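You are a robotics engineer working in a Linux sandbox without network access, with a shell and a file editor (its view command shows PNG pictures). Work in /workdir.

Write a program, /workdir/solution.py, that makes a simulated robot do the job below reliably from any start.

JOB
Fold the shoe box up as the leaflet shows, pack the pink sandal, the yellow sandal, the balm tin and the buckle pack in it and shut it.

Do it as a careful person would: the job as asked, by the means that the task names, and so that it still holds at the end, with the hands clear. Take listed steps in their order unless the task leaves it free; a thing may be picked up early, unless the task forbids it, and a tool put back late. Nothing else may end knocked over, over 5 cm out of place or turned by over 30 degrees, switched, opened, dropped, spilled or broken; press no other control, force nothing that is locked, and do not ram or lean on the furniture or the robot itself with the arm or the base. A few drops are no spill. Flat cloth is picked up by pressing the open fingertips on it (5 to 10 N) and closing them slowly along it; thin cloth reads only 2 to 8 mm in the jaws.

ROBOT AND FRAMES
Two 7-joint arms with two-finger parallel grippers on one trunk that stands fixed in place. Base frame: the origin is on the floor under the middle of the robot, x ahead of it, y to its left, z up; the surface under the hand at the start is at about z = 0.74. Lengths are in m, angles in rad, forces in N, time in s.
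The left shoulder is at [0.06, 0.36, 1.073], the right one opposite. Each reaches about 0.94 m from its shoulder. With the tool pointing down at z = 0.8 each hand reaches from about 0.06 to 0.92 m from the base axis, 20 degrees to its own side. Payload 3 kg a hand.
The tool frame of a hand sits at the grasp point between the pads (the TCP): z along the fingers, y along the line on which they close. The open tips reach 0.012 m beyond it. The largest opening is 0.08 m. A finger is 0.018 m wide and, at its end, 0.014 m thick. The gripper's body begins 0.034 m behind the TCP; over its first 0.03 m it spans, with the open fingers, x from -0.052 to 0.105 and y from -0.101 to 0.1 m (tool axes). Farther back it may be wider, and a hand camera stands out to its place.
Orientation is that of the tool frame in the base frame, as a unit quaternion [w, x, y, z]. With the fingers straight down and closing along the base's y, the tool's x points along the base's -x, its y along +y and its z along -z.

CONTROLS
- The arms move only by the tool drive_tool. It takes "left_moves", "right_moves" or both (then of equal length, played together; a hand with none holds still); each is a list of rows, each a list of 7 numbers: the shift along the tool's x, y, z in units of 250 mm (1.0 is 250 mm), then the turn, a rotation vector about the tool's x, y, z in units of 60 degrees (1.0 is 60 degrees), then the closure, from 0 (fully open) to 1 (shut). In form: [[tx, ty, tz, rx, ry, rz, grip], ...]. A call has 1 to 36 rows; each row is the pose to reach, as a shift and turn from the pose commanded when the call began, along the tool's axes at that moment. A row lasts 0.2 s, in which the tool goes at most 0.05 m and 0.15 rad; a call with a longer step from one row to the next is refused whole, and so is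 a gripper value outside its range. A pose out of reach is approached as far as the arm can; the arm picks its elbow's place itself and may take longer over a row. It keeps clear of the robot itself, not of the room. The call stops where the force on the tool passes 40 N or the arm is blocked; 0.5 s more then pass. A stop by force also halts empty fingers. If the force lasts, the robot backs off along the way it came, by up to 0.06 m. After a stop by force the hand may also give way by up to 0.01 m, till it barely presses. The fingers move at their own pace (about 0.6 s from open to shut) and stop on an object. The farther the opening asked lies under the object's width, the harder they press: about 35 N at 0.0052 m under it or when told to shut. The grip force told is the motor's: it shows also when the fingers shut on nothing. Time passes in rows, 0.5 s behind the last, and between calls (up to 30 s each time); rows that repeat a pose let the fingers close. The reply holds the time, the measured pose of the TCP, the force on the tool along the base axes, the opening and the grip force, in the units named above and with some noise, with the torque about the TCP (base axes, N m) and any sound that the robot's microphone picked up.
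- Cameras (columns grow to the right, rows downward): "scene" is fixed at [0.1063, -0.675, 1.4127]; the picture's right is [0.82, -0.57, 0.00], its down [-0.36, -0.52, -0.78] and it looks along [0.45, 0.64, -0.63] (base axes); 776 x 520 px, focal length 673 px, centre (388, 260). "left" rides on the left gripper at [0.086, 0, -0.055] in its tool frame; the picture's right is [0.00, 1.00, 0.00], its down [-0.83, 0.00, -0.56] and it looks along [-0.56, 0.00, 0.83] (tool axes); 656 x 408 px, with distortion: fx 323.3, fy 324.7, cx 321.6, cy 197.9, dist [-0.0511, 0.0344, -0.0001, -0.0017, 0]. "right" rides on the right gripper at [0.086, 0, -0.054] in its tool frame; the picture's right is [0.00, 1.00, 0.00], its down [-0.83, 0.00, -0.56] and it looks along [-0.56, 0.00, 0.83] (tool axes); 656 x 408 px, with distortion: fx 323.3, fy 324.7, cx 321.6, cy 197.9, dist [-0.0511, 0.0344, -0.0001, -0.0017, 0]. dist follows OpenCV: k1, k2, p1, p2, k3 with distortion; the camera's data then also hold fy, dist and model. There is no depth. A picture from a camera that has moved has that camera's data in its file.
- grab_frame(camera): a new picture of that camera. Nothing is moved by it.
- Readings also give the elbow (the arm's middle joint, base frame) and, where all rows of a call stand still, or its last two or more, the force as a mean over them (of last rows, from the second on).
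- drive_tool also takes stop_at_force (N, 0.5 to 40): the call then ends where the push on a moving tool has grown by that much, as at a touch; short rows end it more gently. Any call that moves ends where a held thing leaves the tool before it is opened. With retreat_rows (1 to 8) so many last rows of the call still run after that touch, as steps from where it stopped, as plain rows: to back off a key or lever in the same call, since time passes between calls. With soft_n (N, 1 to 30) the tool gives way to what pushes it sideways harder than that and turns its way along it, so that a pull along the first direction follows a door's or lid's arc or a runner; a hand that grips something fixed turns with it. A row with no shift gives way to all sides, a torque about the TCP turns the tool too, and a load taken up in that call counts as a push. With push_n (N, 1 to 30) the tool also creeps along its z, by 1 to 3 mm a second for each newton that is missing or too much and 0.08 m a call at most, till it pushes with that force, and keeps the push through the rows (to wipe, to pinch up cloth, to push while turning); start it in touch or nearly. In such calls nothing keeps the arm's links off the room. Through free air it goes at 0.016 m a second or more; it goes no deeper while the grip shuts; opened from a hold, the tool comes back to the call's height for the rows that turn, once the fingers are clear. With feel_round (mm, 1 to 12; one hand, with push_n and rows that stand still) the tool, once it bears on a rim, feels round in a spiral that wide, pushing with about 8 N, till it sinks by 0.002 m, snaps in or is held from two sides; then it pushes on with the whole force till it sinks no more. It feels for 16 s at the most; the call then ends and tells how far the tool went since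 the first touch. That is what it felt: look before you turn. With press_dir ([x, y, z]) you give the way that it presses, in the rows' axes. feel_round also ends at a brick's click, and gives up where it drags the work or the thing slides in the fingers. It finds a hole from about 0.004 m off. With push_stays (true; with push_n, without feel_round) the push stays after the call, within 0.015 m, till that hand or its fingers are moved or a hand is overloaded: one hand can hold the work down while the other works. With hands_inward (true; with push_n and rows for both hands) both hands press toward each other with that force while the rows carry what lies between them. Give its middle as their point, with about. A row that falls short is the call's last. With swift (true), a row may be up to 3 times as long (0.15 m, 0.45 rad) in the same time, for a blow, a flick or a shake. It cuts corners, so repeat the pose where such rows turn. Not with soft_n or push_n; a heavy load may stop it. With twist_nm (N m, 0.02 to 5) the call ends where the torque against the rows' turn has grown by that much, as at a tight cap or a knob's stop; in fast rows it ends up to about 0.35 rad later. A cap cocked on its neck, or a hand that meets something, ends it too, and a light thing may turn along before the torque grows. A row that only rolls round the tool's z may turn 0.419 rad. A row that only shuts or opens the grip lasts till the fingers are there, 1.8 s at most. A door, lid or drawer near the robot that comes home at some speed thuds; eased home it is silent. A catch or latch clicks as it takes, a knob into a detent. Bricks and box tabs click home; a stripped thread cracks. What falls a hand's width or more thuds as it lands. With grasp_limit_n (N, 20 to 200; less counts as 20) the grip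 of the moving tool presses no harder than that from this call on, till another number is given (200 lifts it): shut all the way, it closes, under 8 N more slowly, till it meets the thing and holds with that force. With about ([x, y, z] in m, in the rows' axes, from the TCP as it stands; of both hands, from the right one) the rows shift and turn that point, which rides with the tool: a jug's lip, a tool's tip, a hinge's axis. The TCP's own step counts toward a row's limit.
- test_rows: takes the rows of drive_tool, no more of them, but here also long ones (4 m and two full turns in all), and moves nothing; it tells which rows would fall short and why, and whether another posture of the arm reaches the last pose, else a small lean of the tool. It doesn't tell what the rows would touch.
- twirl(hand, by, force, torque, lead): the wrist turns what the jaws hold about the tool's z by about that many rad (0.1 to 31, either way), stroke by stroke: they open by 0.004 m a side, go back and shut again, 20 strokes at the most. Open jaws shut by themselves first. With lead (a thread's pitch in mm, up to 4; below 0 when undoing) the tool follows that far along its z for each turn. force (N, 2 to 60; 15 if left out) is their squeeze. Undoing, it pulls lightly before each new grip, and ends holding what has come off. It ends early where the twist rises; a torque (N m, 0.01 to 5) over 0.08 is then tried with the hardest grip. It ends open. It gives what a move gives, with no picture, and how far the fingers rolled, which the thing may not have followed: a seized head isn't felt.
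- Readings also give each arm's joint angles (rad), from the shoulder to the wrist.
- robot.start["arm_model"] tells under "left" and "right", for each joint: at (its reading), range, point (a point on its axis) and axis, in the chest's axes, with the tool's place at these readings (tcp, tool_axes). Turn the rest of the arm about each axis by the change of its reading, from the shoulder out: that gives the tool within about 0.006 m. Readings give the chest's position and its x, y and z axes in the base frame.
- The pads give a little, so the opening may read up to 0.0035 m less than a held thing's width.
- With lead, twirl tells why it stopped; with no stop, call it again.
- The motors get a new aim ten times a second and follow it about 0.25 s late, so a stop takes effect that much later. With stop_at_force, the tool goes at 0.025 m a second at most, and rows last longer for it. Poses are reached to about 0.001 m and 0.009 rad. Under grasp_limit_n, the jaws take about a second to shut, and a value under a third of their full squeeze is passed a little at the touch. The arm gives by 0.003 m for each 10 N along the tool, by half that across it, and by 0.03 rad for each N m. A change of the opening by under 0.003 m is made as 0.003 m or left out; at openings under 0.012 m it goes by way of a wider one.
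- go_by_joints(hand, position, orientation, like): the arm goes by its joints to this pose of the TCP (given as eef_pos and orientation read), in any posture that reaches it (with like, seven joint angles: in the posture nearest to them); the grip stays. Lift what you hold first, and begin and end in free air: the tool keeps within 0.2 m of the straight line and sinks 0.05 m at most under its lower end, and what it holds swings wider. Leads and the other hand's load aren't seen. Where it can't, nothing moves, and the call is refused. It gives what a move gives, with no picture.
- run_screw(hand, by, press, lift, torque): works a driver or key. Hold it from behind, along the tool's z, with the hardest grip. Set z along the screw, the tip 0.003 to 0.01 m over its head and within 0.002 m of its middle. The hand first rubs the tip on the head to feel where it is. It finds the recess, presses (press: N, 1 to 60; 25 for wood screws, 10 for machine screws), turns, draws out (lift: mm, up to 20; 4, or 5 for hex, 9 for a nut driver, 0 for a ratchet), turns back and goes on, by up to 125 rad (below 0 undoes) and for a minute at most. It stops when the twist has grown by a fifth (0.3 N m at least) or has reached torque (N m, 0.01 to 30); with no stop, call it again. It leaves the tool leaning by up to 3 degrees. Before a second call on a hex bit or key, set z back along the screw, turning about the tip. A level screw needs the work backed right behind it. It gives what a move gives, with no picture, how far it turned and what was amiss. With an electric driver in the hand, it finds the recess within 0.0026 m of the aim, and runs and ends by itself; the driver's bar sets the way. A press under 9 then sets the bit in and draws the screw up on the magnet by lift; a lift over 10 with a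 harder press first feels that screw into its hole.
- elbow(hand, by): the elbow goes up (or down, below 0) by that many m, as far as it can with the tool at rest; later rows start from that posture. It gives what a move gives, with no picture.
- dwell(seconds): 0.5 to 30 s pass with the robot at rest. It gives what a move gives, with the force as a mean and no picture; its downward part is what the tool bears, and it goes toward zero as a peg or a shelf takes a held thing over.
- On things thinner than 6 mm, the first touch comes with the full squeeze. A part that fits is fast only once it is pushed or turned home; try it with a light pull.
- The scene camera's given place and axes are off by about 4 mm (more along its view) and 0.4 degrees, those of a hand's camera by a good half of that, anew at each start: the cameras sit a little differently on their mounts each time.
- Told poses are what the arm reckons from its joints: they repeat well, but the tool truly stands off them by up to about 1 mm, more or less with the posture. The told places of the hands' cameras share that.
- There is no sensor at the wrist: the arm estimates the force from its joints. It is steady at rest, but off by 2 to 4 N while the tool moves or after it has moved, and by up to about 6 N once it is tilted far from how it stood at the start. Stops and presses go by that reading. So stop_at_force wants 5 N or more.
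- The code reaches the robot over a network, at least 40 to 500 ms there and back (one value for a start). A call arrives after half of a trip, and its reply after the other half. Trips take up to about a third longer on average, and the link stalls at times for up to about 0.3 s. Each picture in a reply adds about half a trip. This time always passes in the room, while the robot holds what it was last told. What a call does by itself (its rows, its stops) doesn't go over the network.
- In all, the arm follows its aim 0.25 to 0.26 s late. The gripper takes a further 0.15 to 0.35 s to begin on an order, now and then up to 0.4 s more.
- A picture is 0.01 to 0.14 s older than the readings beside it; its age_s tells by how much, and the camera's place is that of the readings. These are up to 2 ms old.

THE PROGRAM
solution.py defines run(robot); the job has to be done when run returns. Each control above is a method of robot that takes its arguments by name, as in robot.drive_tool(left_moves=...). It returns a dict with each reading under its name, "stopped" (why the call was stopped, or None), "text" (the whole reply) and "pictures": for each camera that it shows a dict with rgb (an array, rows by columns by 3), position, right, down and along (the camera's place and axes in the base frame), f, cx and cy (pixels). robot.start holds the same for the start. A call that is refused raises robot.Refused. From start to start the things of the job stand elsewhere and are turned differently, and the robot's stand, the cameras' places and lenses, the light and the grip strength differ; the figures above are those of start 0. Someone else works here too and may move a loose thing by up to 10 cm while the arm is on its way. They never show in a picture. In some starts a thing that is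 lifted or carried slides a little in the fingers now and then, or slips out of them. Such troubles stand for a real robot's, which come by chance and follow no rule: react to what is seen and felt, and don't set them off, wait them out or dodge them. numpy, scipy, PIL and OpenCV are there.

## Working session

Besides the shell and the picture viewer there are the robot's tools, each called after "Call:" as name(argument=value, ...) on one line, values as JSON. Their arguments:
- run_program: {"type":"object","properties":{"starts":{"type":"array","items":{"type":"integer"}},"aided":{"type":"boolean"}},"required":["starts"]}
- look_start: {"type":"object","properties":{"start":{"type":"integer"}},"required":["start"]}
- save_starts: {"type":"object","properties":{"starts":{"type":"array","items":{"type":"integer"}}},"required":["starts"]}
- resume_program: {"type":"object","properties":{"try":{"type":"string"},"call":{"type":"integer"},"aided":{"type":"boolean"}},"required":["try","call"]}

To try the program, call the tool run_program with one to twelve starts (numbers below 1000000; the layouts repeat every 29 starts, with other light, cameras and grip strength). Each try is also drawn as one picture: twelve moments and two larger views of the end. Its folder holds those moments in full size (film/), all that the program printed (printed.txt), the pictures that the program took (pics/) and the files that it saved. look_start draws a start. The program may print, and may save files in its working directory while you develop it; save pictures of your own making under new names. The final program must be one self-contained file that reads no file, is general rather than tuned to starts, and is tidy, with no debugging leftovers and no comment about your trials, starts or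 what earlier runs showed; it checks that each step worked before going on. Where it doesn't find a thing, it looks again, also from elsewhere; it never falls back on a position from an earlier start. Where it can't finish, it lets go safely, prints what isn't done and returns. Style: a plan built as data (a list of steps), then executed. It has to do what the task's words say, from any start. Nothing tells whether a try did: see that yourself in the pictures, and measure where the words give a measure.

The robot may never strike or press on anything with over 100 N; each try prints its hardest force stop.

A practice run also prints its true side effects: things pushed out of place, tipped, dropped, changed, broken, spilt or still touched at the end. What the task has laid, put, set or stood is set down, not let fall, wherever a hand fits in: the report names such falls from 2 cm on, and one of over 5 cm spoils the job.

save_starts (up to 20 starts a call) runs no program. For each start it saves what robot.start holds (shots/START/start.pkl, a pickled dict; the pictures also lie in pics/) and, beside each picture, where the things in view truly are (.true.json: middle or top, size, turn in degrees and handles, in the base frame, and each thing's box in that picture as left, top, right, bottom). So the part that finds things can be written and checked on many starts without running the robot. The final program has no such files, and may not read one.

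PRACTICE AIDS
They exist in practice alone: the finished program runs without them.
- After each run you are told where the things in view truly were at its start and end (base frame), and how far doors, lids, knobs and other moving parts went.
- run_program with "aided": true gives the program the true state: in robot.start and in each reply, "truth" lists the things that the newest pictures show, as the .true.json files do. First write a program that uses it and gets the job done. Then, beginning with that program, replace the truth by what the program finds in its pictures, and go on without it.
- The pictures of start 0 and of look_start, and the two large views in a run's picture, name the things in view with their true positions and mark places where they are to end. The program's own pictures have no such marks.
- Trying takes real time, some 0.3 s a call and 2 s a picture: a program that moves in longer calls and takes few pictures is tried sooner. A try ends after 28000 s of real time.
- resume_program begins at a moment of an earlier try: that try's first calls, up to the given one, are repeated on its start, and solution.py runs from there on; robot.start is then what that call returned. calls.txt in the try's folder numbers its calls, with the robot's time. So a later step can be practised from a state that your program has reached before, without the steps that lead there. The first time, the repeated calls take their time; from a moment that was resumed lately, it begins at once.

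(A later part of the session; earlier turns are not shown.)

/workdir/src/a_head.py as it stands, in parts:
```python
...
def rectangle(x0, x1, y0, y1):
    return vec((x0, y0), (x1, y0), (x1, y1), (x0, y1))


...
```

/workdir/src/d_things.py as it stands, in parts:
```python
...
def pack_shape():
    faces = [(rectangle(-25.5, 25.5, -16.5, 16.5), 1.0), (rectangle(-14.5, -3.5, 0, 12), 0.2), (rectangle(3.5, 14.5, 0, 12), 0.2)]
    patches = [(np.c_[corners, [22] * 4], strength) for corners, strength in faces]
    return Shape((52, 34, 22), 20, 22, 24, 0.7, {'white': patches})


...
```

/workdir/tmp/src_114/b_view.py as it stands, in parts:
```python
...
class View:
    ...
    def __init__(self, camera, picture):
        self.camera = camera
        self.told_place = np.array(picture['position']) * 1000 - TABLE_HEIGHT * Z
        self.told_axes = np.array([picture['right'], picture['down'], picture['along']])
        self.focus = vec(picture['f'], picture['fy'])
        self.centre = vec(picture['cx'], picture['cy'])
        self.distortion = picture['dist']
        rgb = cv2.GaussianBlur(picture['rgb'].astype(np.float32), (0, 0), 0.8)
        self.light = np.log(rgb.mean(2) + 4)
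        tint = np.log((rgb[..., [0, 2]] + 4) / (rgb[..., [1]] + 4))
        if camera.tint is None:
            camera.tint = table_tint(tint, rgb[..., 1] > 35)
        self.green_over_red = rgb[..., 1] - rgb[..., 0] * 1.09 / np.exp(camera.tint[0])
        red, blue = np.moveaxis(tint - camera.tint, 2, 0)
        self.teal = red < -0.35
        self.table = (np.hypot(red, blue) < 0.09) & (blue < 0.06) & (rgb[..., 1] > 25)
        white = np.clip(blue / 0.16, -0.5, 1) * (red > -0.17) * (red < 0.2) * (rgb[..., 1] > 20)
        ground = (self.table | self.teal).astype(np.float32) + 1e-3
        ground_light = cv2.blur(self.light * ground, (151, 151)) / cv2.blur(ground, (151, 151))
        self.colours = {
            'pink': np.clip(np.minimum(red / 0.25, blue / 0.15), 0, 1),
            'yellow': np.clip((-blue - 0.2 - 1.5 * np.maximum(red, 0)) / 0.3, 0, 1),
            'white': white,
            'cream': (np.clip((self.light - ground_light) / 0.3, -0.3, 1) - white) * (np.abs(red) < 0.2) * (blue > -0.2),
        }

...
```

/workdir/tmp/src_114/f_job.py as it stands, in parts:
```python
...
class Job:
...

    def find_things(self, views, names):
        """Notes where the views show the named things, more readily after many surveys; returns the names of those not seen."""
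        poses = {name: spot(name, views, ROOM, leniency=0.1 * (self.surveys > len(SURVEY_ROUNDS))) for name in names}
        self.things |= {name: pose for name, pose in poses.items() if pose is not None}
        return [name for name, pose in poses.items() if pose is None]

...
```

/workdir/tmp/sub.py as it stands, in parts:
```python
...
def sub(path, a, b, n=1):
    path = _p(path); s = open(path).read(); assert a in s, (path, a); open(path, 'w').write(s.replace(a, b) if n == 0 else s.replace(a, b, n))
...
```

```bash
cd /workdir && cat src/e_arms.py && cat src/z_dev.py && cat build.py && cat tmp/sub.py
```

```text
# ---------------------------------------------------------------------------------------------------- the arms

DOWN = np.diag([-1.0, 1.0, -1.0])                           # fingers down, closing along v, camera toward the robot
ACROSS = {'left': rz(-90) @ DOWN, 'right': rz(90) @ DOWN}   # fingers down, closing along u, camera on its own side
WIDE = 80.0             # the jaws' largest opening
TIP = 12.0              # from the grasp point to the finger's end
FINGER = 14.0           # a finger's thickness
HALF_FINGER = 9.0       # half a finger's width
HAND_OUTLINE = vec((32, 100), (-32, 100), (32, -100), (-32, -100), (52, 0), (-105, 22), (-105, -22), (32, 50), (32, -50))
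FULL_GRIP = 200         # N
WRIST = 210.0           # from the grasp point back to the wrist
WRIST_OFFSET = 88.0     # from the wrist to the forearm's end
FOLDED_ARM = 216.0      # the least distance from the shoulder to the forearm's end
SHOULDER_HEIGHT = 333.0
ORIGIN = vec(0, 0, 0)
OUT_OF_REACH = 'a pose is out of reach'
ELBOW_OUT = [-1.87, 0.55, 2.01, 2.25, -0.53, 1.2, 0.41]     # joint angles of either arm
ELBOW_UP = [0.0, -0.21, 0.0, 2.28, 0.0, 1.07, 0.0]


@dataclass(frozen=True)
class Pose:
    """A hand's grasp point, its turn and its opening."""
    place: np.ndarray
    turn: np.ndarray
    gap: float = WIDE

    @classmethod
    def with_point(cls, point, at, turn, gap):
        """The pose that puts a point of the hand (tool axes) at a place."""
        return cls(at - turn @ point, turn, gap)

    def shifted(self, x=0, y=0, z=0):
        return replace(self, place=self.place + (x, y, z))

    def at_height(self, z):
        return self.shifted(z=z - self.place[2])

    def opened(self, gap):
        return replace(self, gap=gap)

    def within(self, frame):
        """This pose, given in the frame (x, y, yaw), as a pose in the room."""
        return Pose(placed(frame, self.place), rz(frame[2]) @ self.turn, self.gap)

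    def turn_to(self, other):
        return Rotation.from_matrix(self.turn.T @ other.turn).as_rotvec(degrees=True)

    def toward(self, other, share):
        return Pose(self.place + share * (other.place - self.place), self.turn @ turn_about(self.turn_to(other), share),
                    self.gap + share * (other.gap - self.gap))


def uncramped(hand, pose):
    """The pose, leaned outward about the grasp point if the wrist would come closer to the shoulder than it can."""
    wrist = pose.place - WRIST * pose.turn[:, 2] - vec(*SHOULDER[hand], SHOULDER_HEIGHT)
    distance = np.hypot(*wrist[:2])
    lacking = WRIST_OFFSET + np.sqrt(max(FOLDED_ARM ** 2 - wrist[2] ** 2, 0)) - distance
    return replace(pose, turn=turn_about(np.cross(Z, wrist) / distance, np.degrees(max(lacking, 0) / WRIST)) @ pose.turn)


def closure(gap):
    return float(np.clip(1 - gap / WIDE, 0, 1))


class Arms:
    """Drives the hands along lists of poses and keeps the last readings."""

    def __init__(self, robot):
        self.robot, self.reply, self.heard = robot, robot.start, ''
        self.aim = {hand: self.measured(hand) for hand in HANDS}

    def measured(self, hand):
        w, x, y, z = self.reply[f'{hand}_orientation']
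        return Pose(np.array(self.reply[f'{hand}_eef_pos']) * 1000 - TABLE_HEIGHT * Z,
                    Rotation.from_quat([x, y, z, w]).as_matrix(), self.reply[f'{hand}_finger_gap'] * 1000)

    def force(self, hand):
        return np.array(self.reply[f'{hand}_force'])

    def call(self, control, **arguments):
        try:
            self.reply = getattr(self.robot, control)(**arguments)
        except self.robot.Refused as refusal:
            raise Trouble(f'the robot refused a move: {refusal}') from refusal
        self.heard += ''.join(line for line in self.reply['text'].splitlines() if line.startswith('heard'))

    def wait(self, seconds):
        self.call('dwell', seconds=seconds)

    def rows_of(self, paths, step):
        """Cuts the paths, which are played together, into steps that fit in a row."""
        rows, last = [], {hand: self.aim[hand] for hand in paths}
        for k in range(max(map(len, paths.values()))):
            goal = {hand: path[min(k, len(path) - 1)] for hand, path in paths.items()}
            count = 1 + int(max(max(np.linalg.norm(goal[hand].place - last[hand].place) / step,
                                    np.linalg.norm(last[hand].turn_to(goal[hand])) / 7.5) for hand in paths) - 1e-6)
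            rows += [{hand: last[hand].toward(goal[hand], (i + 1) / count) for hand in paths} for i in range(count)]
            last = goal
        return rows

    def attempt(self, paths, step=40, **options):
        """Drives along the paths; returns why the arms fell short of their end, or None."""
        rows = self.rows_of(paths, step)
        rows = self.rows_of({hand: [uncramped(hand, row[hand]) for row in rows] for hand in paths}, step)
        for first in range(0, len(rows), 36):
            batch = rows[first:first + 36]
            moves = {f'{hand}_moves': [[*map(float, self.aim[hand].turn.T @ (row[hand].place - self.aim[hand].place) / 250),
                                        *map(float, self.aim[hand].turn_to(row[hand]) / 60), closure(row[hand].gap)]
                                       for row in batch] for hand in paths}
            self.call('drive_tool', **moves, **options)
            failure = self.reply['stopped'] or (OUT_OF_REACH if 'out of reach' in self.reply['text'] else None)
            for hand in paths:
                self.aim[hand] = batch[-1][hand]
                if failure:
                    self.aim[hand] = self.measured(hand).opened(self.aim[hand].gap)
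                elif 'push_n' in options:
                    self.aim[hand] = replace(self.aim[hand], place=self.measured(hand).place)
            if failure:
                return failure
        return None

    def drive(self, paths, step=40, **options):
        failure = self.attempt(paths, step, **options)
        if failure:
            raise Trouble(failure)

    def jaws(self, hand, gap, **options):
        """Opens or shuts a hand where it stands; returns the opening reached."""
        self.call('drive_tool', **{f'{hand}_moves': [[0.0] * 6 + [closure(gap)]]}, **options)
        self.aim[hand] = self.aim[hand].opened(gap)
        return self.measured(hand).gap

    def settle(self, hands):
        """In free air a hand stands where it is told to, which shows how far a press has shifted its aim."""
        for hand in hands:
            aim, measured = self.aim[hand], self.measured(hand)
            if np.linalg.norm(aim.place - measured.place) > 1.2:
                self.aim[hand] = replace(self.aim[hand], place=measured.place)
            if np.linalg.norm(aim.turn_to(measured)) > 0.7:
                self.aim[hand] = replace(self.aim[hand], turn=measured.turn)

    def lift(self, hands, height):
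        low = [hand for hand in hands if self.aim[hand].place[2] < height - 5]
        if low:
            self.attempt({hand: [self.aim[hand].at_height(height)] for hand in low})
            self.settle(low)

    def travel(self, goals, height=110):
        """Takes hands to their goals through free air, at no less than this height."""
        self.lift(goals, height)
        paths = {}
        for hand, goal in goals.items():
            over = goal.at_height(max(goal.place[2], height))
            halfway = self.aim[hand].toward(over, 0.5)
            if np.linalg.norm(self.aim[hand].turn_to(over)) > 120:
                halfway = replace(halfway, turn=rz((wrist_yaw(hand, self.aim[hand]) + wrist_yaw(hand, over)) / 2) @ DOWN)
            paths[hand] = [halfway, over, goal]
        self.drive(paths)
        self.settle(goals)

    def elbow_aside(self, hand):
        """How far the elbow stands outward of the upright plane through the shoulder and the wrist."""
        pose, shoulder = self.measured(hand), vec(*SHOULDER[hand], 0)
        outward = np.cross(Z, pose.place - WRIST * pose.turn[:, 2] - shoulder) * np.sign(shoulder[1])
        return (np.array(self.reply[f'{hand}_elbow']) * 1000 - shoulder) @ outward / np.linalg.norm(outward)

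    def raise_elbow(self, hand):
        """An upright elbow, on an upper arm that is not wound round, lets the hand work close to its own shoulder."""
        if abs(self.elbow_aside(hand)) > 130 or abs(self.reply[f'{hand}_joint angles'][2]) > 1.7:
            self.take_posture(hand, ELBOW_UP)

    def spread_elbow(self, hand):
        """An elbow turned outward leaves room for the other arm."""
        if not 90 < self.elbow_aside(hand) < 270 or self.reply[f'{hand}_joint angles'][1] < 0:
            self.take_posture(hand, ELBOW_OUT)

    def take_posture(self, hand, joints):
        """Takes the hand up and to its own side, with the arm in the posture nearest to these joint angles."""
        home = Pose(vec(540, SHOULDER[hand][1], 340), DOWN)
        for shift in (0, 20, -20):
            with suppress(Trouble):
                self.travel({hand: home.shifted(x=shift)}, 300)
            with suppress(Trouble):
                self.call('go_by_joints', hand=hand, position=((home.place + TABLE_HEIGHT * Z) / 1000).tolist(),
                          orientation=[0.0, 0.0, 1.0, 0.0], like=joints)
                self.aim[hand] = self.measured(hand).opened(self.aim[hand].gap)
                return
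        raise Trouble(f'the {hand} arm finds no way to its posture')


WRIST_MIDDLE = {'left': -60, 'right': 60}


def wrist_yaw(hand, pose):
    """The hand's turn about the vertical from DOWN, counted the way that its wrist can turn."""
    yaw = np.degrees(np.arctan2(-pose.turn[0, 1], pose.turn[1, 1]))
    return WRIST_MIDDLE[hand] + wrap(yaw - WRIST_MIDDLE[hand])


def within_reach(hand, pose):
    """The pose, drawn toward the shoulder if the arm would have to stretch for it."""
    offset = pose.place[:2] - SHOULDER[hand]
    return pose.shifted(*offset * min(0, (REACH - 60) / np.linalg.norm(offset) - 1))


def hand_rim(hand, pose):
    """Points on the rim of an upright hand's body and camera, as seen from above."""
    return placed((*pose.place[:2], wrist_yaw(hand, pose)), HAND_OUTLINE)


# ======== dev only
import pickle, time, base64, zlib, sys, traceback
np.set_printoptions(suppress=True, precision=1, linewidth=200)
SHORT = {'far side': 'ls', 'near side': 'rs'}
def tname(n): return 'shoe box ' + n.replace('far', 'left').replace('near', 'right').replace('wing', 'lid wing').replace('flap', 'lid flap')
def short(n): return ''.join(w[0] for w in n.split()) if ' ' in n else n[:3]
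class Spy:
    def __init__(s, robot, n): s.r = robot; s.n = n; s.start = robot.start; s.Refused = robot.Refused; s.shots = []; s.T = {}; s.fresh = {}; s.job = None; s.log = open('log.txt', 'w'); s.clock = 0
    def __getattr__(s, name):
        def f(**kw):
            r = getattr(s.r, name)(**kw); s.n += 1
            if name == 'grab_frame':
                T = r.get('truth', []); T = T['things'] if isinstance(T, dict) else T
                for t in T: s.T[t['name']] = t; s.fresh[t['name']] = t
                p = dict(r['pictures'][kw['camera']]); p['rgb'] = cv2.imencode('.webp', p['rgb'], [cv2.IMWRITE_WEBP_QUALITY, 97])[1] if False else p['rgb']
                s.shots.append(dict(n=s.n, cam=kw['camera'], pic=p, truth=T)); s.log.write(f'{s.n} pic {len(s.shots) - 1} {kw["camera"]}\n')
            else:
                s.clock = r['clock']; fr = s.job.box.pose if s.job.box else ORIGIN; fn = sys._getframe(1)
                while fn.f_code.co_name in ('call', 'attempt', 'drive', 'go', 'travel', 'lift', 'wait', 'look_from_lookout', 'carry', 'work', 'go_both', 'jaws'): fn = fn.f_back
                o = ''.join(f" | {h[0]} {seen_from(fr, np.array(r[h + '_eef_pos']) * 1000 - 740 * Z)} F{np.array(r[h + '_force']) @ rz(fr[2])} g{r[h + '_finger_gap'] * 1000:.1f}" for h in HANDS) + ' | q' + ' '.join(str(np.array(r[h + '_joint angles'])) for h in HANDS)
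                s.log.write(f"{s.n} {r['clock']:.0f}s {fn.f_code.co_name}:{fn.f_lineno}{o}\n".replace('  ', ' ').replace('  ', ' ').replace('[ ', '['))
                for ln in r['text'].split('\n'):
                    if not ln.startswith(('left_', 'right_', 'chest', 'clock', 'stops so', 'truth')) and 'joints allow' not in ln and 'as much as was asked' not in ln and ln.strip():
                        s.log.write('   ! ' + ln[:300] + '\n')
                        if 'meet' in ln: s.log.write(f"   ! {r['left_joint angles']} {r['right_joint angles']} {r['left_elbow']} {r['right_elbow']}\n")
                        if ('push' not in ln[:25] or 'stopped' in ln) and 'elbow' not in fn.f_code.co_name: say(f'   ! {s.n} {fn.f_code.co_name}:{fn.f_lineno} {ln[:150]}')
            return r
        return f
NOTES = []
def say(t): NOTES.append(t); SPY.log.write('# ' + t + '\n'); SPY.log.flush()
_look = Job.look
def look(job, hands):
    outcomes = job.outcomes
    SPY.fresh = {}; before = Box(job.box.pose, job.box.angles); k = len(SPY.shots)
    LOOKS.append(dict(shots=list(range(k, k + len(hands))), pose=before.pose, angles=before.angles, outcomes=outcomes, leaflet=job.table.leaflet_x, cams={h: (c.mount, c.tint) for h, c in job.cameras.items()}))
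    r = _look(job, hands); b = job.box; t = SPY.fresh.get('shoe box'); o = ''
    if t: o = f"err {seen_from((*(np.array(t['centre'][:2]) * 1000), t['yaw'] - 180), b.pose[:2])} {wrap(b.pose[2] - t['yaw'] + 180):.1f}" + (f" TILT {t['tilt']}" if t['tilt'] else '')
    ex = [e for o in outcomes for e in o]
    for n, a in b.angles.items():
        tr = SPY.fresh.get(tname(n), {}).get('now')
        if n in ex or (tr is not None and abs(tr - a) > 9) or abs(a - before.angles[n]) > 4: o += f" {short(n)}={a:.0f}" + (f"({tr:.0f})" if tr is not None else '')
    say(f'   {SPY.n} look{k} d{seen_from(before.pose, b.pose[:2])} {b.pose[2] - before.pose[2]:.1f} {o}')
    return r
Job.look = look
LOOKS = []
def peek(job, hand, names, tag=''):
    SPY.fresh = {}; SPY.grab_frame(camera=hand); t = SPY.fresh.get('shoe box'); m = job.arms.measured(hand)
    o = f"   {SPY.n} peek{len(SPY.shots) - 1} {tag} at {seen_from(job.box.pose, m.place)} F{job.arms.force(hand) @ rz(job.box.pose[2])} g{m.gap:.1f}"
    if t: o += f" box {seen_from(job.box.pose, np.array(t['centre'][:2]) * 1000)} tilt {t['tilt']}"
    if not names: o = o.split(' RF')[0] + ''.join(f" {n[:4]}{seen_from((*(np.array(t['centre'][:2]) * 1000), t['yaw'] - 180), np.array(SPY.fresh[n]['centre'][:2]) * 1000)}" for n in SHAPES if n in SPY.fresh and t and np.hypot(*(np.array(SPY.fresh[n]['centre'][:2]) - t['centre'][:2])) < 0.13)
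    say(o + ''.join(f" {short(n)}={SPY.fresh.get(tname(n), {}).get('now')}" for n in names))
def run(robot):
    global SPY, print
    number = 0; SPY = Spy(robot, 0); job = SPY.job = Job(SPY); first = 0; states = {}; t0 = time.time(); print = lambda t: say('>> ' + t)
    if RESUME:
        st = min(pickle.loads(zlib.decompress(base64.b64decode(RESUME))), key=lambda st: abs(st['clock'] - robot.start['clock']) + sum(np.linalg.norm(a[0] - job.arms.measured(h).place) for h, a in st['aim'].items())); SPY.clock = robot.start['clock']; first = st['step']; SPY.n = st['n']
        job.box = Box(*st['box']); job.table = Table.__new__(Table); job.table.__dict__ = st['table']
        job.cameras = {h: Camera(*c) for h, c in st['cams'].items()}; job.arms.aim |= {h: Pose(*a) for h, a in st['aim'].items()}; job.__dict__.update(st['rest'])
    try:
        for number, step in list(enumerate(PLAN))[first:LAST + 1]:
            if job.table: states[number] = dict(step=number, n=SPY.n, clock=SPY.clock, box=(job.box.pose.copy(), dict(job.box.angles)), table=job.table.__dict__, cams={h: (c.mount, c.tint) for h, c in job.cameras.items()},
                aim={h: (a.place, a.turn, a.gap) for h, a in job.arms.aim.items()}, rest=pickle.loads(pickle.dumps({k: v for k, v in job.__dict__.items() if k not in ('robot', 'arms', 'cameras', 'box', 'table', 'holding')})))
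            say(f'{number} @{SPY.n} {SPY.clock:.0f}s {step[0]}')
            if not carry_out(job, *step): say('FAILED'); break
            if number == 0: say(f'   box {job.box.pose} work {job.work_pose} edge {job.table.edge:.0f} margin {job.table.margin(job.work_pose):.0f}')
        else: say('END')
        if AFTER: AFTER(job)
    except Exception: say(traceback.format_exc()[-900:])
    open('notes.txt', 'w').write('\n'.join(NOTES) + '\n')
    sys.stdout.write(f'{NOTES[-1]} in step {number}, {sum(n.startswith(">>") for n in NOTES)} troubles, {time.time() - t0:.0f}s real\n')
    pickle.dump(dict(states=states, looks=LOOKS), open('states.pkl', 'wb'))
    for s in SPY.shots: s['pic']['rgb'] = cv2.imencode('.jpg', s['pic']['rgb'], [cv2.IMWRITE_JPEG_QUALITY, 97, cv2.IMWRITE_JPEG_SAMPLING_FACTOR, cv2.IMWRITE_JPEG_SAMPLING_FACTOR_444])[1]
    pickle.dump(SPY.shots, open('shots.pkl', 'wb'))
def PEEK(job, hand, tag, names=('back wall', 'lid', 'flap', 'near wing', 'near back ear')):
    if PEEKING and hand == 'over': hand = 'left'; job.travel(left=Pose(vec(0, 0, 200), DOWN))
    if PEEKING: peek(job, hand, names, tag + f' RF{job.arms.force("right") @ rz(job.box.pose[2])}')
PEEKING = False; RESUME = None; LAST = 99; AFTER = None
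#!/usr/bin/env python3
# build.py final | build.py [last=N] [from=RUN:STEP[,RUN:STEP..]] [call=N] [step=K] [peek=1] [extra=file]
import sys, glob, pickle, base64, zlib
parts = sorted(glob.glob('/workdir/src/[a-y]_*.py')); s = ''.join(open(p).read() for p in parts)
if sys.argv[1:] != ['final']:
    s += open('/workdir/src/z_dev.py').read(); a = dict(x.split('=') for x in sys.argv[1:])
    if 'last' in a: s += f"LAST = {a['last']}\n"
    if 'peek' in a: s += 'PEEKING = True\n'
    if 'extra' in a: s += open(a['extra']).read()
    if 'from' in a:
        sts = []
        for item in a['from'].split(','):
            run, step = item.split(':'); d = sorted(glob.glob(f'/workdir/runs/{run}*'), key=len)[0]; st = pickle.load(open(d + '/states.pkl', 'rb'))['states'][int(step)]
            if 'call' in a: st['n'] = int(a['call']); st['aim'] = {}
            if 'step' in a: st['step'] = int(a['step'])
            st['clock'] = ([float(l.split()[1][:-1]) for l in open(d + '/log.txt') if l[0].isdigit() and ' pic ' not in l and int(l.split()[0]) <= st['n']] or [st.get('clock', 0)])[-1]
            sts.append(st); print('resume', d.split('/')[-1], 'call', st['n'])
        s += f"RESUME = {base64.b64encode(zlib.compress(pickle.dumps(sts)))!r}\n"
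else: s = ''.join(l for l in s.splitlines(True) if not l.lstrip().startswith('PEEK('))
open('/workdir/solution.py', 'w').write(s); compile(s, 'solution.py', 'exec')
def _p(path): return '/workdir/src/' + path + ('' if path.endswith('.py') else '.py')
def sub(path, a, b, n=1):
    path = _p(path); s = open(path).read(); assert a in s, (path, a); open(path, 'w').write(s.replace(a, b) if n == 0 else s.replace(a, b, n))
def cut(path, a, b, new):
    path = _p(path); s = open(path).read(); i = s.index(a); j = s.index(b, i) if b else len(s); open(path, 'w').write(s[:i] + new + s[j:])
```

```bash
cd /workdir && cat tmp/survey_test.py && echo ------- && cat tmp/white_eval.py && echo ------- && cat tmp/t152.py && echo ---- && cat tmp/lib.py && echo ---- && cat tmp/fake.py
```

```text
from tint import *
import multiprocessing as mp, time
RV = {'balm tin': 'buckle pack', 'buckle pack': 'balm tin'}
def truth(start):
    T = {}
    for f in glob.glob(f'/workdir/shots/{start % 29}/pics/*.true.json'):
        for t in json.load(open(f))['things']:
            if t['name'] in SHAPES or t['name'] == 'shoe box': T[t['name']] = vec(t['centre'][0] * 1000, t['centre'][1] * 1000, t['yaw'])
    return T
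def sources():
    S = {}
    for run in sorted(glob.glob('/workdir/runs/113_start*') + glob.glob('/workdir/runs/106_start*')+ glob.glob('/workdir/runs/098_start*')):
        S[int(run.split('start')[-1])] = run
    for lay in (0, 1, 2, 27, 28):
        for run in sorted(glob.glob(f'/workdir/runs/0[89]*_start*'))[::-1]:
            n = int(run.split('start')[-1])
            if n % 29 == lay and len(glob.glob(run + '/pics/003_left.png')): S[n] = run; break
    return S
def pictures(run):
    ps = [p for p in sorted(glob.glob(f'{run}/pics/*.png')) if not os.path.basename(p).startswith('000')][:6]
    return [(p.split('_')[-1][:-4], pic(p)) for p in ps]
def one(a):
    start, run, target = a
    cv2.setNumThreads(1)
    P = pictures(run); T = truth(start)
    if target is not None:
        for hand in HANDS:
            first = [p for h, p in P if h == hand][0]
            o, tint, rgb = old_tint(first); t = table_tint(tint, rgb[..., 1] > 35)
            g = np.median(rgb[np.hypot(*np.moveaxis(tint - t, 2, 0)) < 0.09][:, 1])
            if target[2] < 5:
                p70 = lambda d: np.percentile(np.array(Image.open(f'{d}/pics/000_{hand}.png').convert('RGB'))[..., 1], 70)
                g = p70(run) / np.mean([p70(d) for d in glob.glob('/workdir/shots/*') if int(d.split('/')[-1]) % 29 == start % 29])
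            gain = np.exp([target[0] - t[0], 0, target[1] - t[1]]) * target[2] / g
            for h, p in P:
                if h == hand: p['rgb'] = np.clip(p['rgb'] * gain + np.random.RandomState(1).randn(408, 656, 3) * target[3], 0, 255).astype(np.uint8)
    cams = {h: Camera(np.zeros(6)) for h in HANDS}
    V = [View(cams[h], p) for h, p in P]; views, close = V[:4], V[4:]
    box = find_blank(views)
    if box is None: return f'{start} NO BLANK'
    box, _ = fit_edges(views + close, box, cameras=list(cams.values()))
    out = f"{start}({start % 29}) met {min(len(fit_edges([v], box)[1]) for v in close)}"
    things = {}
    for name in SHAPES:
        found = [(pose, like) for v in views for pose, like in candidates(SHAPES[name], v, ROOM, 4)]
        if name not in T: T[name] = max(found, key=lambda f: f[1])[0]; out += ' ?'
        good = max([l for p, l in found if np.hypot(*(p[:2] - T[name][:2])) < 10], default=0)
        bad = max([l for p, l in found if np.hypot(*(p[:2] - T[name][:2])) > 20 and not (name in RIVALS and np.hypot(*(p[:2] - T[RV[name]][:2])) < 20)], default=0)
        pose = spot(name, views, ROOM)
        ok = 'MISS' if pose is None else ('WRONG' if np.hypot(*(pose[:2] - T[name][:2])) > 10 else '')
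        out += f' {name[:4]} {good:.2f}/{bad:.2f}{ok}'
        things[name] = T[name]
    table = Table(views, box.polygons() + [SHAPES[n].footprint(p) for n, p in things.items()])
    return out + f' edge {table.edge:.0f} leaf {table.leaflet_x:.0f}'
if __name__ == '__main__':
    target = eval(sys.argv[1]); S = sources()
    if len(sys.argv) > 2: S = {k: S[k] for k in eval(sys.argv[2]) if k in S}
    with mp.Pool(2) as pool:
        for r in pool.imap(one, [(s, r, target) for s, r in S.items()]): print(r, flush=True)
-------
from tint import *
import multiprocessing as mp
R = pickle.load(open('close.pkl', 'rb'))
best = {}
for r in R:
    if r['name'] in RIVALS:
        k = (r['p'], *np.round(r['pose'][:2] / 25)); best.setdefault(r['p'], []).append(r)
S = []
for p, L in best.items():
    L.sort(key=lambda r: -r['like'] / SHAPES[r['name']].enough)
    if np.hypot(*(L[0]['pose'][:2] - L[0]['tcp'])) < 15: S.append(L[0])
def pack_variant(b):
    faces = [(rectangle(-25.5, 25.5, -16.5, 16.5), 1.0), (rectangle(-14.5, -3.5, 0, 12), b), (rectangle(3.5, 14.5, 0, 12), b)]
    return Shape((52, 34, 22), 20, 22, 24, 0.7, {'white': [(np.c_[c, [22] * 4], s) for c, s in faces]})
VAR = [(0.16, -0.5, 0.2, 0), (0.16, -0.2, 0.2, 0), (0.12, -0.5, 0.2, 0), (0.12, -0.25, 0.2, 0), (0.12, -0.25, 0.3, 0.015), (0.16, -0.2, 0.3, 0.015), (0.10, -0.2, 0.3, 0.0), (0.12, -0.1, 0.3, 0.0)]
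def one(r):
    cv2.setNumThreads(1)
    P = pic(r['p']); v = View(Camera(np.zeros(6), r['tint']), P); _, tint, rgb = old_tint(P); red, blue = np.moveaxis(tint - r['tint'], 2, 0)
    base = v.colours['cream'] + v.colours['white'] * (np.abs(red) < 0.2) * (blue > -0.2); out = []
    for scale, low, b, off in VAR:
        white = np.clip((blue + off) / scale, low, 1) * (red > -0.17) * (red < 0.2) * (rgb[..., 1] > 20)
        v.colours['white'] = white; v.colours['cream'] = base - white * (np.abs(red) < 0.2) * (blue > -0.2)
        out.append([match(s, v, (*r['pose'], 0))[1] for s in (SHAPES['balm tin'], pack_variant(b))])
    return out
if __name__ == '__main__':
    with mp.Pool(2) as pool: O = np.array(pool.map(one, S))
    pickle.dump((S, O), open('white_eval.pkl', 'wb'))
    np.set_printoptions(precision=2)
    for k, name in enumerate(RIVALS):
        m = np.array([r['name'] == name for r in S]); print(name, m.sum())
        for i, var in enumerate(VAR): print('  ', var, np.percentile(O[m, i, k], [0, 2, 5, 15, 50]), 'rival', np.percentile(O[m, i, 1 - k], [50, 100]), 'ratio', np.percentile(O[m, i, k] / O[m, i, 1 - k] * (0.7 / 0.58) ** (1 - 2 * k), [0, 2, 10]))
        print([(S[i]['p'].split('/')[-3][4:] + '/' + S[i]['p'].split('/')[-1][:-4], round(float(O[i, 0, k]), 2)) for i in np.flatnonzero(m)[np.argsort(O[m, 0, k])[:14]]])
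-------
from tint import *
import time
R = '/workdir/runs/118_start152/pics/'
cam = Camera(np.zeros(6)); View(cam, pic(R + '003_left.png'))
up = SHAPES['yellow sandal']
for n in ('611_left', '614_left', '617_left', '623_left', '595_left', '597_left'):
    v = View(cam, pic(R + n + '.png')); chart = Chart.around((760, 500), 190, 2); t = time.time()
    print(n, *[max(candidates(up, v, chart, 4, roll), key=lambda c: c[1]) for roll in up.rolls], time.time() - t)
----
import glob, pickle, cv2, numpy as np, sys
S = {}
exec(''.join(open(p).read() for p in sorted(glob.glob('/workdir/src/[a-y]_*.py'))).replace('@dataclass', '@dataclass'), globals())
np.set_printoptions(suppress=True, precision=1, linewidth=200)
def load(run):
    d = sorted(glob.glob(f'/workdir/runs/{run}*'), key=len)[0]; S = pickle.load(open(d + '/shots.pkl', 'rb'))
    for s in S: s['pic']['rgb'] = cv2.imdecode(s['pic']['rgb'], 1)
    return S
----
#!/usr/bin/env python3
# fake.py NAME TEMPLATE_RUN STEP call clock x y yaw : a hand-made state for resuming a final-build run
import sys, os, pickle, numpy as np
name, tpl, step, n, clock, *pose = sys.argv[1:]
s = pickle.load(open(f'/workdir/runs/{tpl}/states.pkl', 'rb'))['states'][int(step)]
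s['n'] = int(n); s['clock'] = float(clock); s['box'] = (np.array(pose, float), s['box'][1]); s['aim'] = {}
s['cams'] = {h: (np.zeros(6), c[1]) for h, c in s['cams'].items()}
os.makedirs(f'/workdir/runs/{name}', exist_ok=True); open(f'/workdir/runs/{name}/log.txt', 'w')
pickle.dump(dict(states={int(step): s}), open(f'/workdir/runs/{name}/states.pkl', 'wb'))
```

```bash
cd /workdir/tmp && python3 - <<'E'
from sub import *
sub('b_view', "np.clip(blue / 0.16, -0.5, 1)", "np.clip(blue / 0.11, -0.2, 1)")
sub('d_things', "(rectangle(-14.5, -3.5, 0, 12), 0.2), (rectangle(3.5, 14.5, 0, 12), 0.2)]", "(rectangle(-14.5, -3.5, 0, 12), 0.3), (rectangle(3.5, 14.5, 0, 12), 0.3)]")
E
time python3 survey_test.py None 2>&1 | tail -40; cat tint.py
```

```text
101(14) met 383 pink 0.88/0.56 yell 0.90/0.63 balm 0.71/0.32 buck 0.87/0.52 edge 350 leaf 772
102(15) met 359 pink 0.92/0.55 yell 0.91/0.75 balm 0.82/0.36 buck 0.88/0.52 edge 248 leaf 682
103(16) met 370 pink 0.92/0.67 yell 0.87/0.66 balm 0.73/0.38 buck 0.87/0.48 edge 298 leaf 740
104(17) met 373 pink 0.92/0.59 yell 0.92/0.78 balm 0.80/0.37 buck 0.92/0.47 edge 248 leaf 650
105(18) met 355 pink 0.92/0.58 yell 0.91/0.64 balm 0.85/0.39 buck 0.90/0.53 edge 300 leaf 676
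106(19) met 342 pink 0.91/0.53 yell 0.88/0.60 balm 0.85/0.33 buck 0.88/0.57 edge 450 leaf 840
107(20) met 269 pink 0.91/0.74 yell 0.90/0.77 balm 0.82/0.39 buck 0.90/0.41 edge 300 leaf 692
108(21) met 346 pink 0.91/0.65 yell 0.89/0.65 balm 0.81/0.40 buck 0.89/0.47 edge 200 leaf 560
109(22) met 352 pink 0.91/0.61 yell 0.92/0.68 balm 0.73/0.42 buck 0.87/0.44 edge 448 leaf 890
110(23) met 340 pink 0.88/0.47 yell 0.87/0.57 balm 0.83/0.33 buck 0.89/0.47 edge 350 leaf 802
111(24) met 366 pink 0.91/0.53 yell 0.86/0.72 balm 0.77/0.40 buck 0.88/0.44 edge 248 leaf 656
119(3) met 379 pink 0.91/0.56 yell 0.86/0.62 balm 0.79/0.34 buck 0.87/0.51 edge 298 leaf 744
120(4) met 375 pink 0.88/0.48 yell 0.86/0.62 balm 0.79/0.32 buck 0.91/0.49 edge 448 leaf 900
121(5) met 373 pink 0.91/0.64 yell 0.89/0.78 balm 0.81/0.34 buck 0.90/0.51 edge 248 leaf 656
122(6) met 358 pink 0.90/0.50 yell 0.88/0.66 balm 0.79/0.34 buck 0.81/0.50 edge 348 leaf 718
123(7) met 374 pink 0.91/0.70 yell 0.76/0.62 balm 0.80/0.47 buck 0.91/0.00 edge 446 leaf 858
124(8) met 385 pink 0.85/0.48 ? yell 0.91/0.72 balm 0.93/0.36 buck 0.85/0.47 edge 248 leaf 696
125(9) met 340 pink 0.91/0.62 yell 0.85/0.70 balm 0.79/0.33 buck 0.93/0.48 edge 248 leaf 688
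126(10) met 380 pink 0.83/0.44 yell 0.90/0.67 balm 0.85/0.34 buck 0.84/0.49 edge 398 leaf 824
127(11) met 369 pink 0.92/0.63 yell 0.91/0.72 balm 0.84/0.53 buck 0.81/0.44 edge 248 leaf 652
128(12) met 351 pink 0.92/0.56 yell 0.86/0.72 balm 0.91/0.42 buck 0.91/0.46 edge 248 leaf 680
129(13) met 382 pink 0.93/0.59 yell 0.84/0.51 balm 0.77/0.33 buck 0.88/0.53 edge 450 leaf 884
130(14) met 373 pink 0.89/0.57 yell 0.90/0.63 balm 0.69/0.34 buck 0.84/0.52 edge 350 leaf 770
131(15) met 376 pink 0.92/0.56 yell 0.91/0.75 balm 0.83/0.36 buck 0.85/0.57 edge 250 leaf 684
132(16) met 360 pink 0.92/0.67 yell 0.86/0.67 balm 0.72/0.38 buck 0.89/0.46 edge 298 leaf 740
133(17) met 379 pink 0.93/0.59 yell 0.92/0.78 balm 0.81/0.39 buck 0.88/0.58 edge 250 leaf 652
134(18) met 376 pink 0.92/0.58 yell 0.92/0.64 balm 0.85/0.37 buck 0.90/0.51 edge 300 leaf 676
135(19) met 351 pink 0.91/0.53 yell 0.85/0.61 balm 0.84/0.34 buck 0.92/0.59 edge 450 leaf 838
136(20) met 291 pink 0.92/0.73 yell 0.90/0.77 balm 0.82/0.43 buck 0.87/0.44 edge 300 leaf 692
137(21) met 351 pink 0.91/0.65 yell 0.90/0.66 balm 0.82/0.37 buck 0.92/0.55 edge 200 leaf 558
138(22) met 375 pink 0.90/0.60 yell 0.91/0.68 balm 0.75/0.41 buck 0.84/0.51 edge 448 leaf 892
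139(23) met 361 pink 0.87/0.46 yell 0.88/0.63 balm 0.83/0.37 buck 0.91/0.49 edge 350 leaf 800
140(24) met 361 pink 0.91/0.54 yell 0.90/0.71 balm 0.80/0.40 buck 0.85/0.34 edge 248 leaf 658
141(25) met 368 pink 0.92/0.56 yell 0.86/0.65 balm 0.90/0.35 buck 0.85/0.53 edge 298 leaf 712
142(26) met 362 pink 0.87/0.67 yell 0.87/0.56 balm 0.83/0.44 buck 0.88/0.43 edge 348 leaf 786
116(0) met 375 pink 0.93/0.59 yell 0.84/0.64 balm 0.82/0.36 buck 0.92/0.71 edge 248 leaf 628
117(1) met 345 pink 0.91/0.66 yell 0.91/0.66 balm 0.81/0.38 buck 0.83/0.58 edge 298 leaf 758
118(2) met 336 pink 0.93/0.67 yell 0.84/0.65 balm 0.89/0.46 buck 0.84/0.63 edge 348 leaf 808
114(27) met 356 pink 0.89/0.57 yell 0.89/0.68 balm 0.87/0.37 buck 0.86/0.47 edge 448 leaf 838
115(28) met 356 pink 0.91/0.52 yell 0.88/0.72 balm 0.86/0.31 buck 0.83/0.56 edge 298 leaf 762
from lib import *
import json, os
from PIL import Image
def pic(path):
    d = json.load(open(path[:-4] + '.json')); d['rgb'] = np.array(Image.open(path).convert('RGB')); return d
def old_tint(picture):
    rgb = cv2.GaussianBlur(picture['rgb'].astype(np.float32), (0, 0), 0.8)
    tint = np.log((rgb[..., [0, 2]] + 4) / (rgb[..., [1]] + 4))
    warm = (tint[..., 0] > -0.1) & (tint[..., 0] - tint[..., 1] > 0.15) & (rgb[..., 1] > 60)
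    return np.median(tint[warm], axis=0), tint, rgb
np.set_printoptions(precision=3)
if __name__ == '__main__':
  for run in sorted(glob.glob('/workdir/runs/113_start*') + glob.glob('/workdir/runs/106_start*')+ glob.glob('/workdir/runs/098_start*')):
    out = []
    for hand in HANDS:
        ps = sorted(glob.glob(f'{run}/pics/*_{hand}.png'))[1:3]
        cam = Camera(np.zeros(6))
        views = [View(cam, pic(p)) for p in ps]
        o, tint, rgb = old_tint(pic(ps[0]))
        out.append(f"{cam.tint} d={cam.tint - o} {[round(float(v.table.mean()), 2) for v in views]} teal {np.percentile(tint[views[0].teal][:,0],[50,90])} g {np.median(rgb[views[0].teal][:,1]):.0f}")
    print(os.path.basename(run)[9:], *out)
real	7m6.719s
user	13m38.603s
sys	0m3.514s
```

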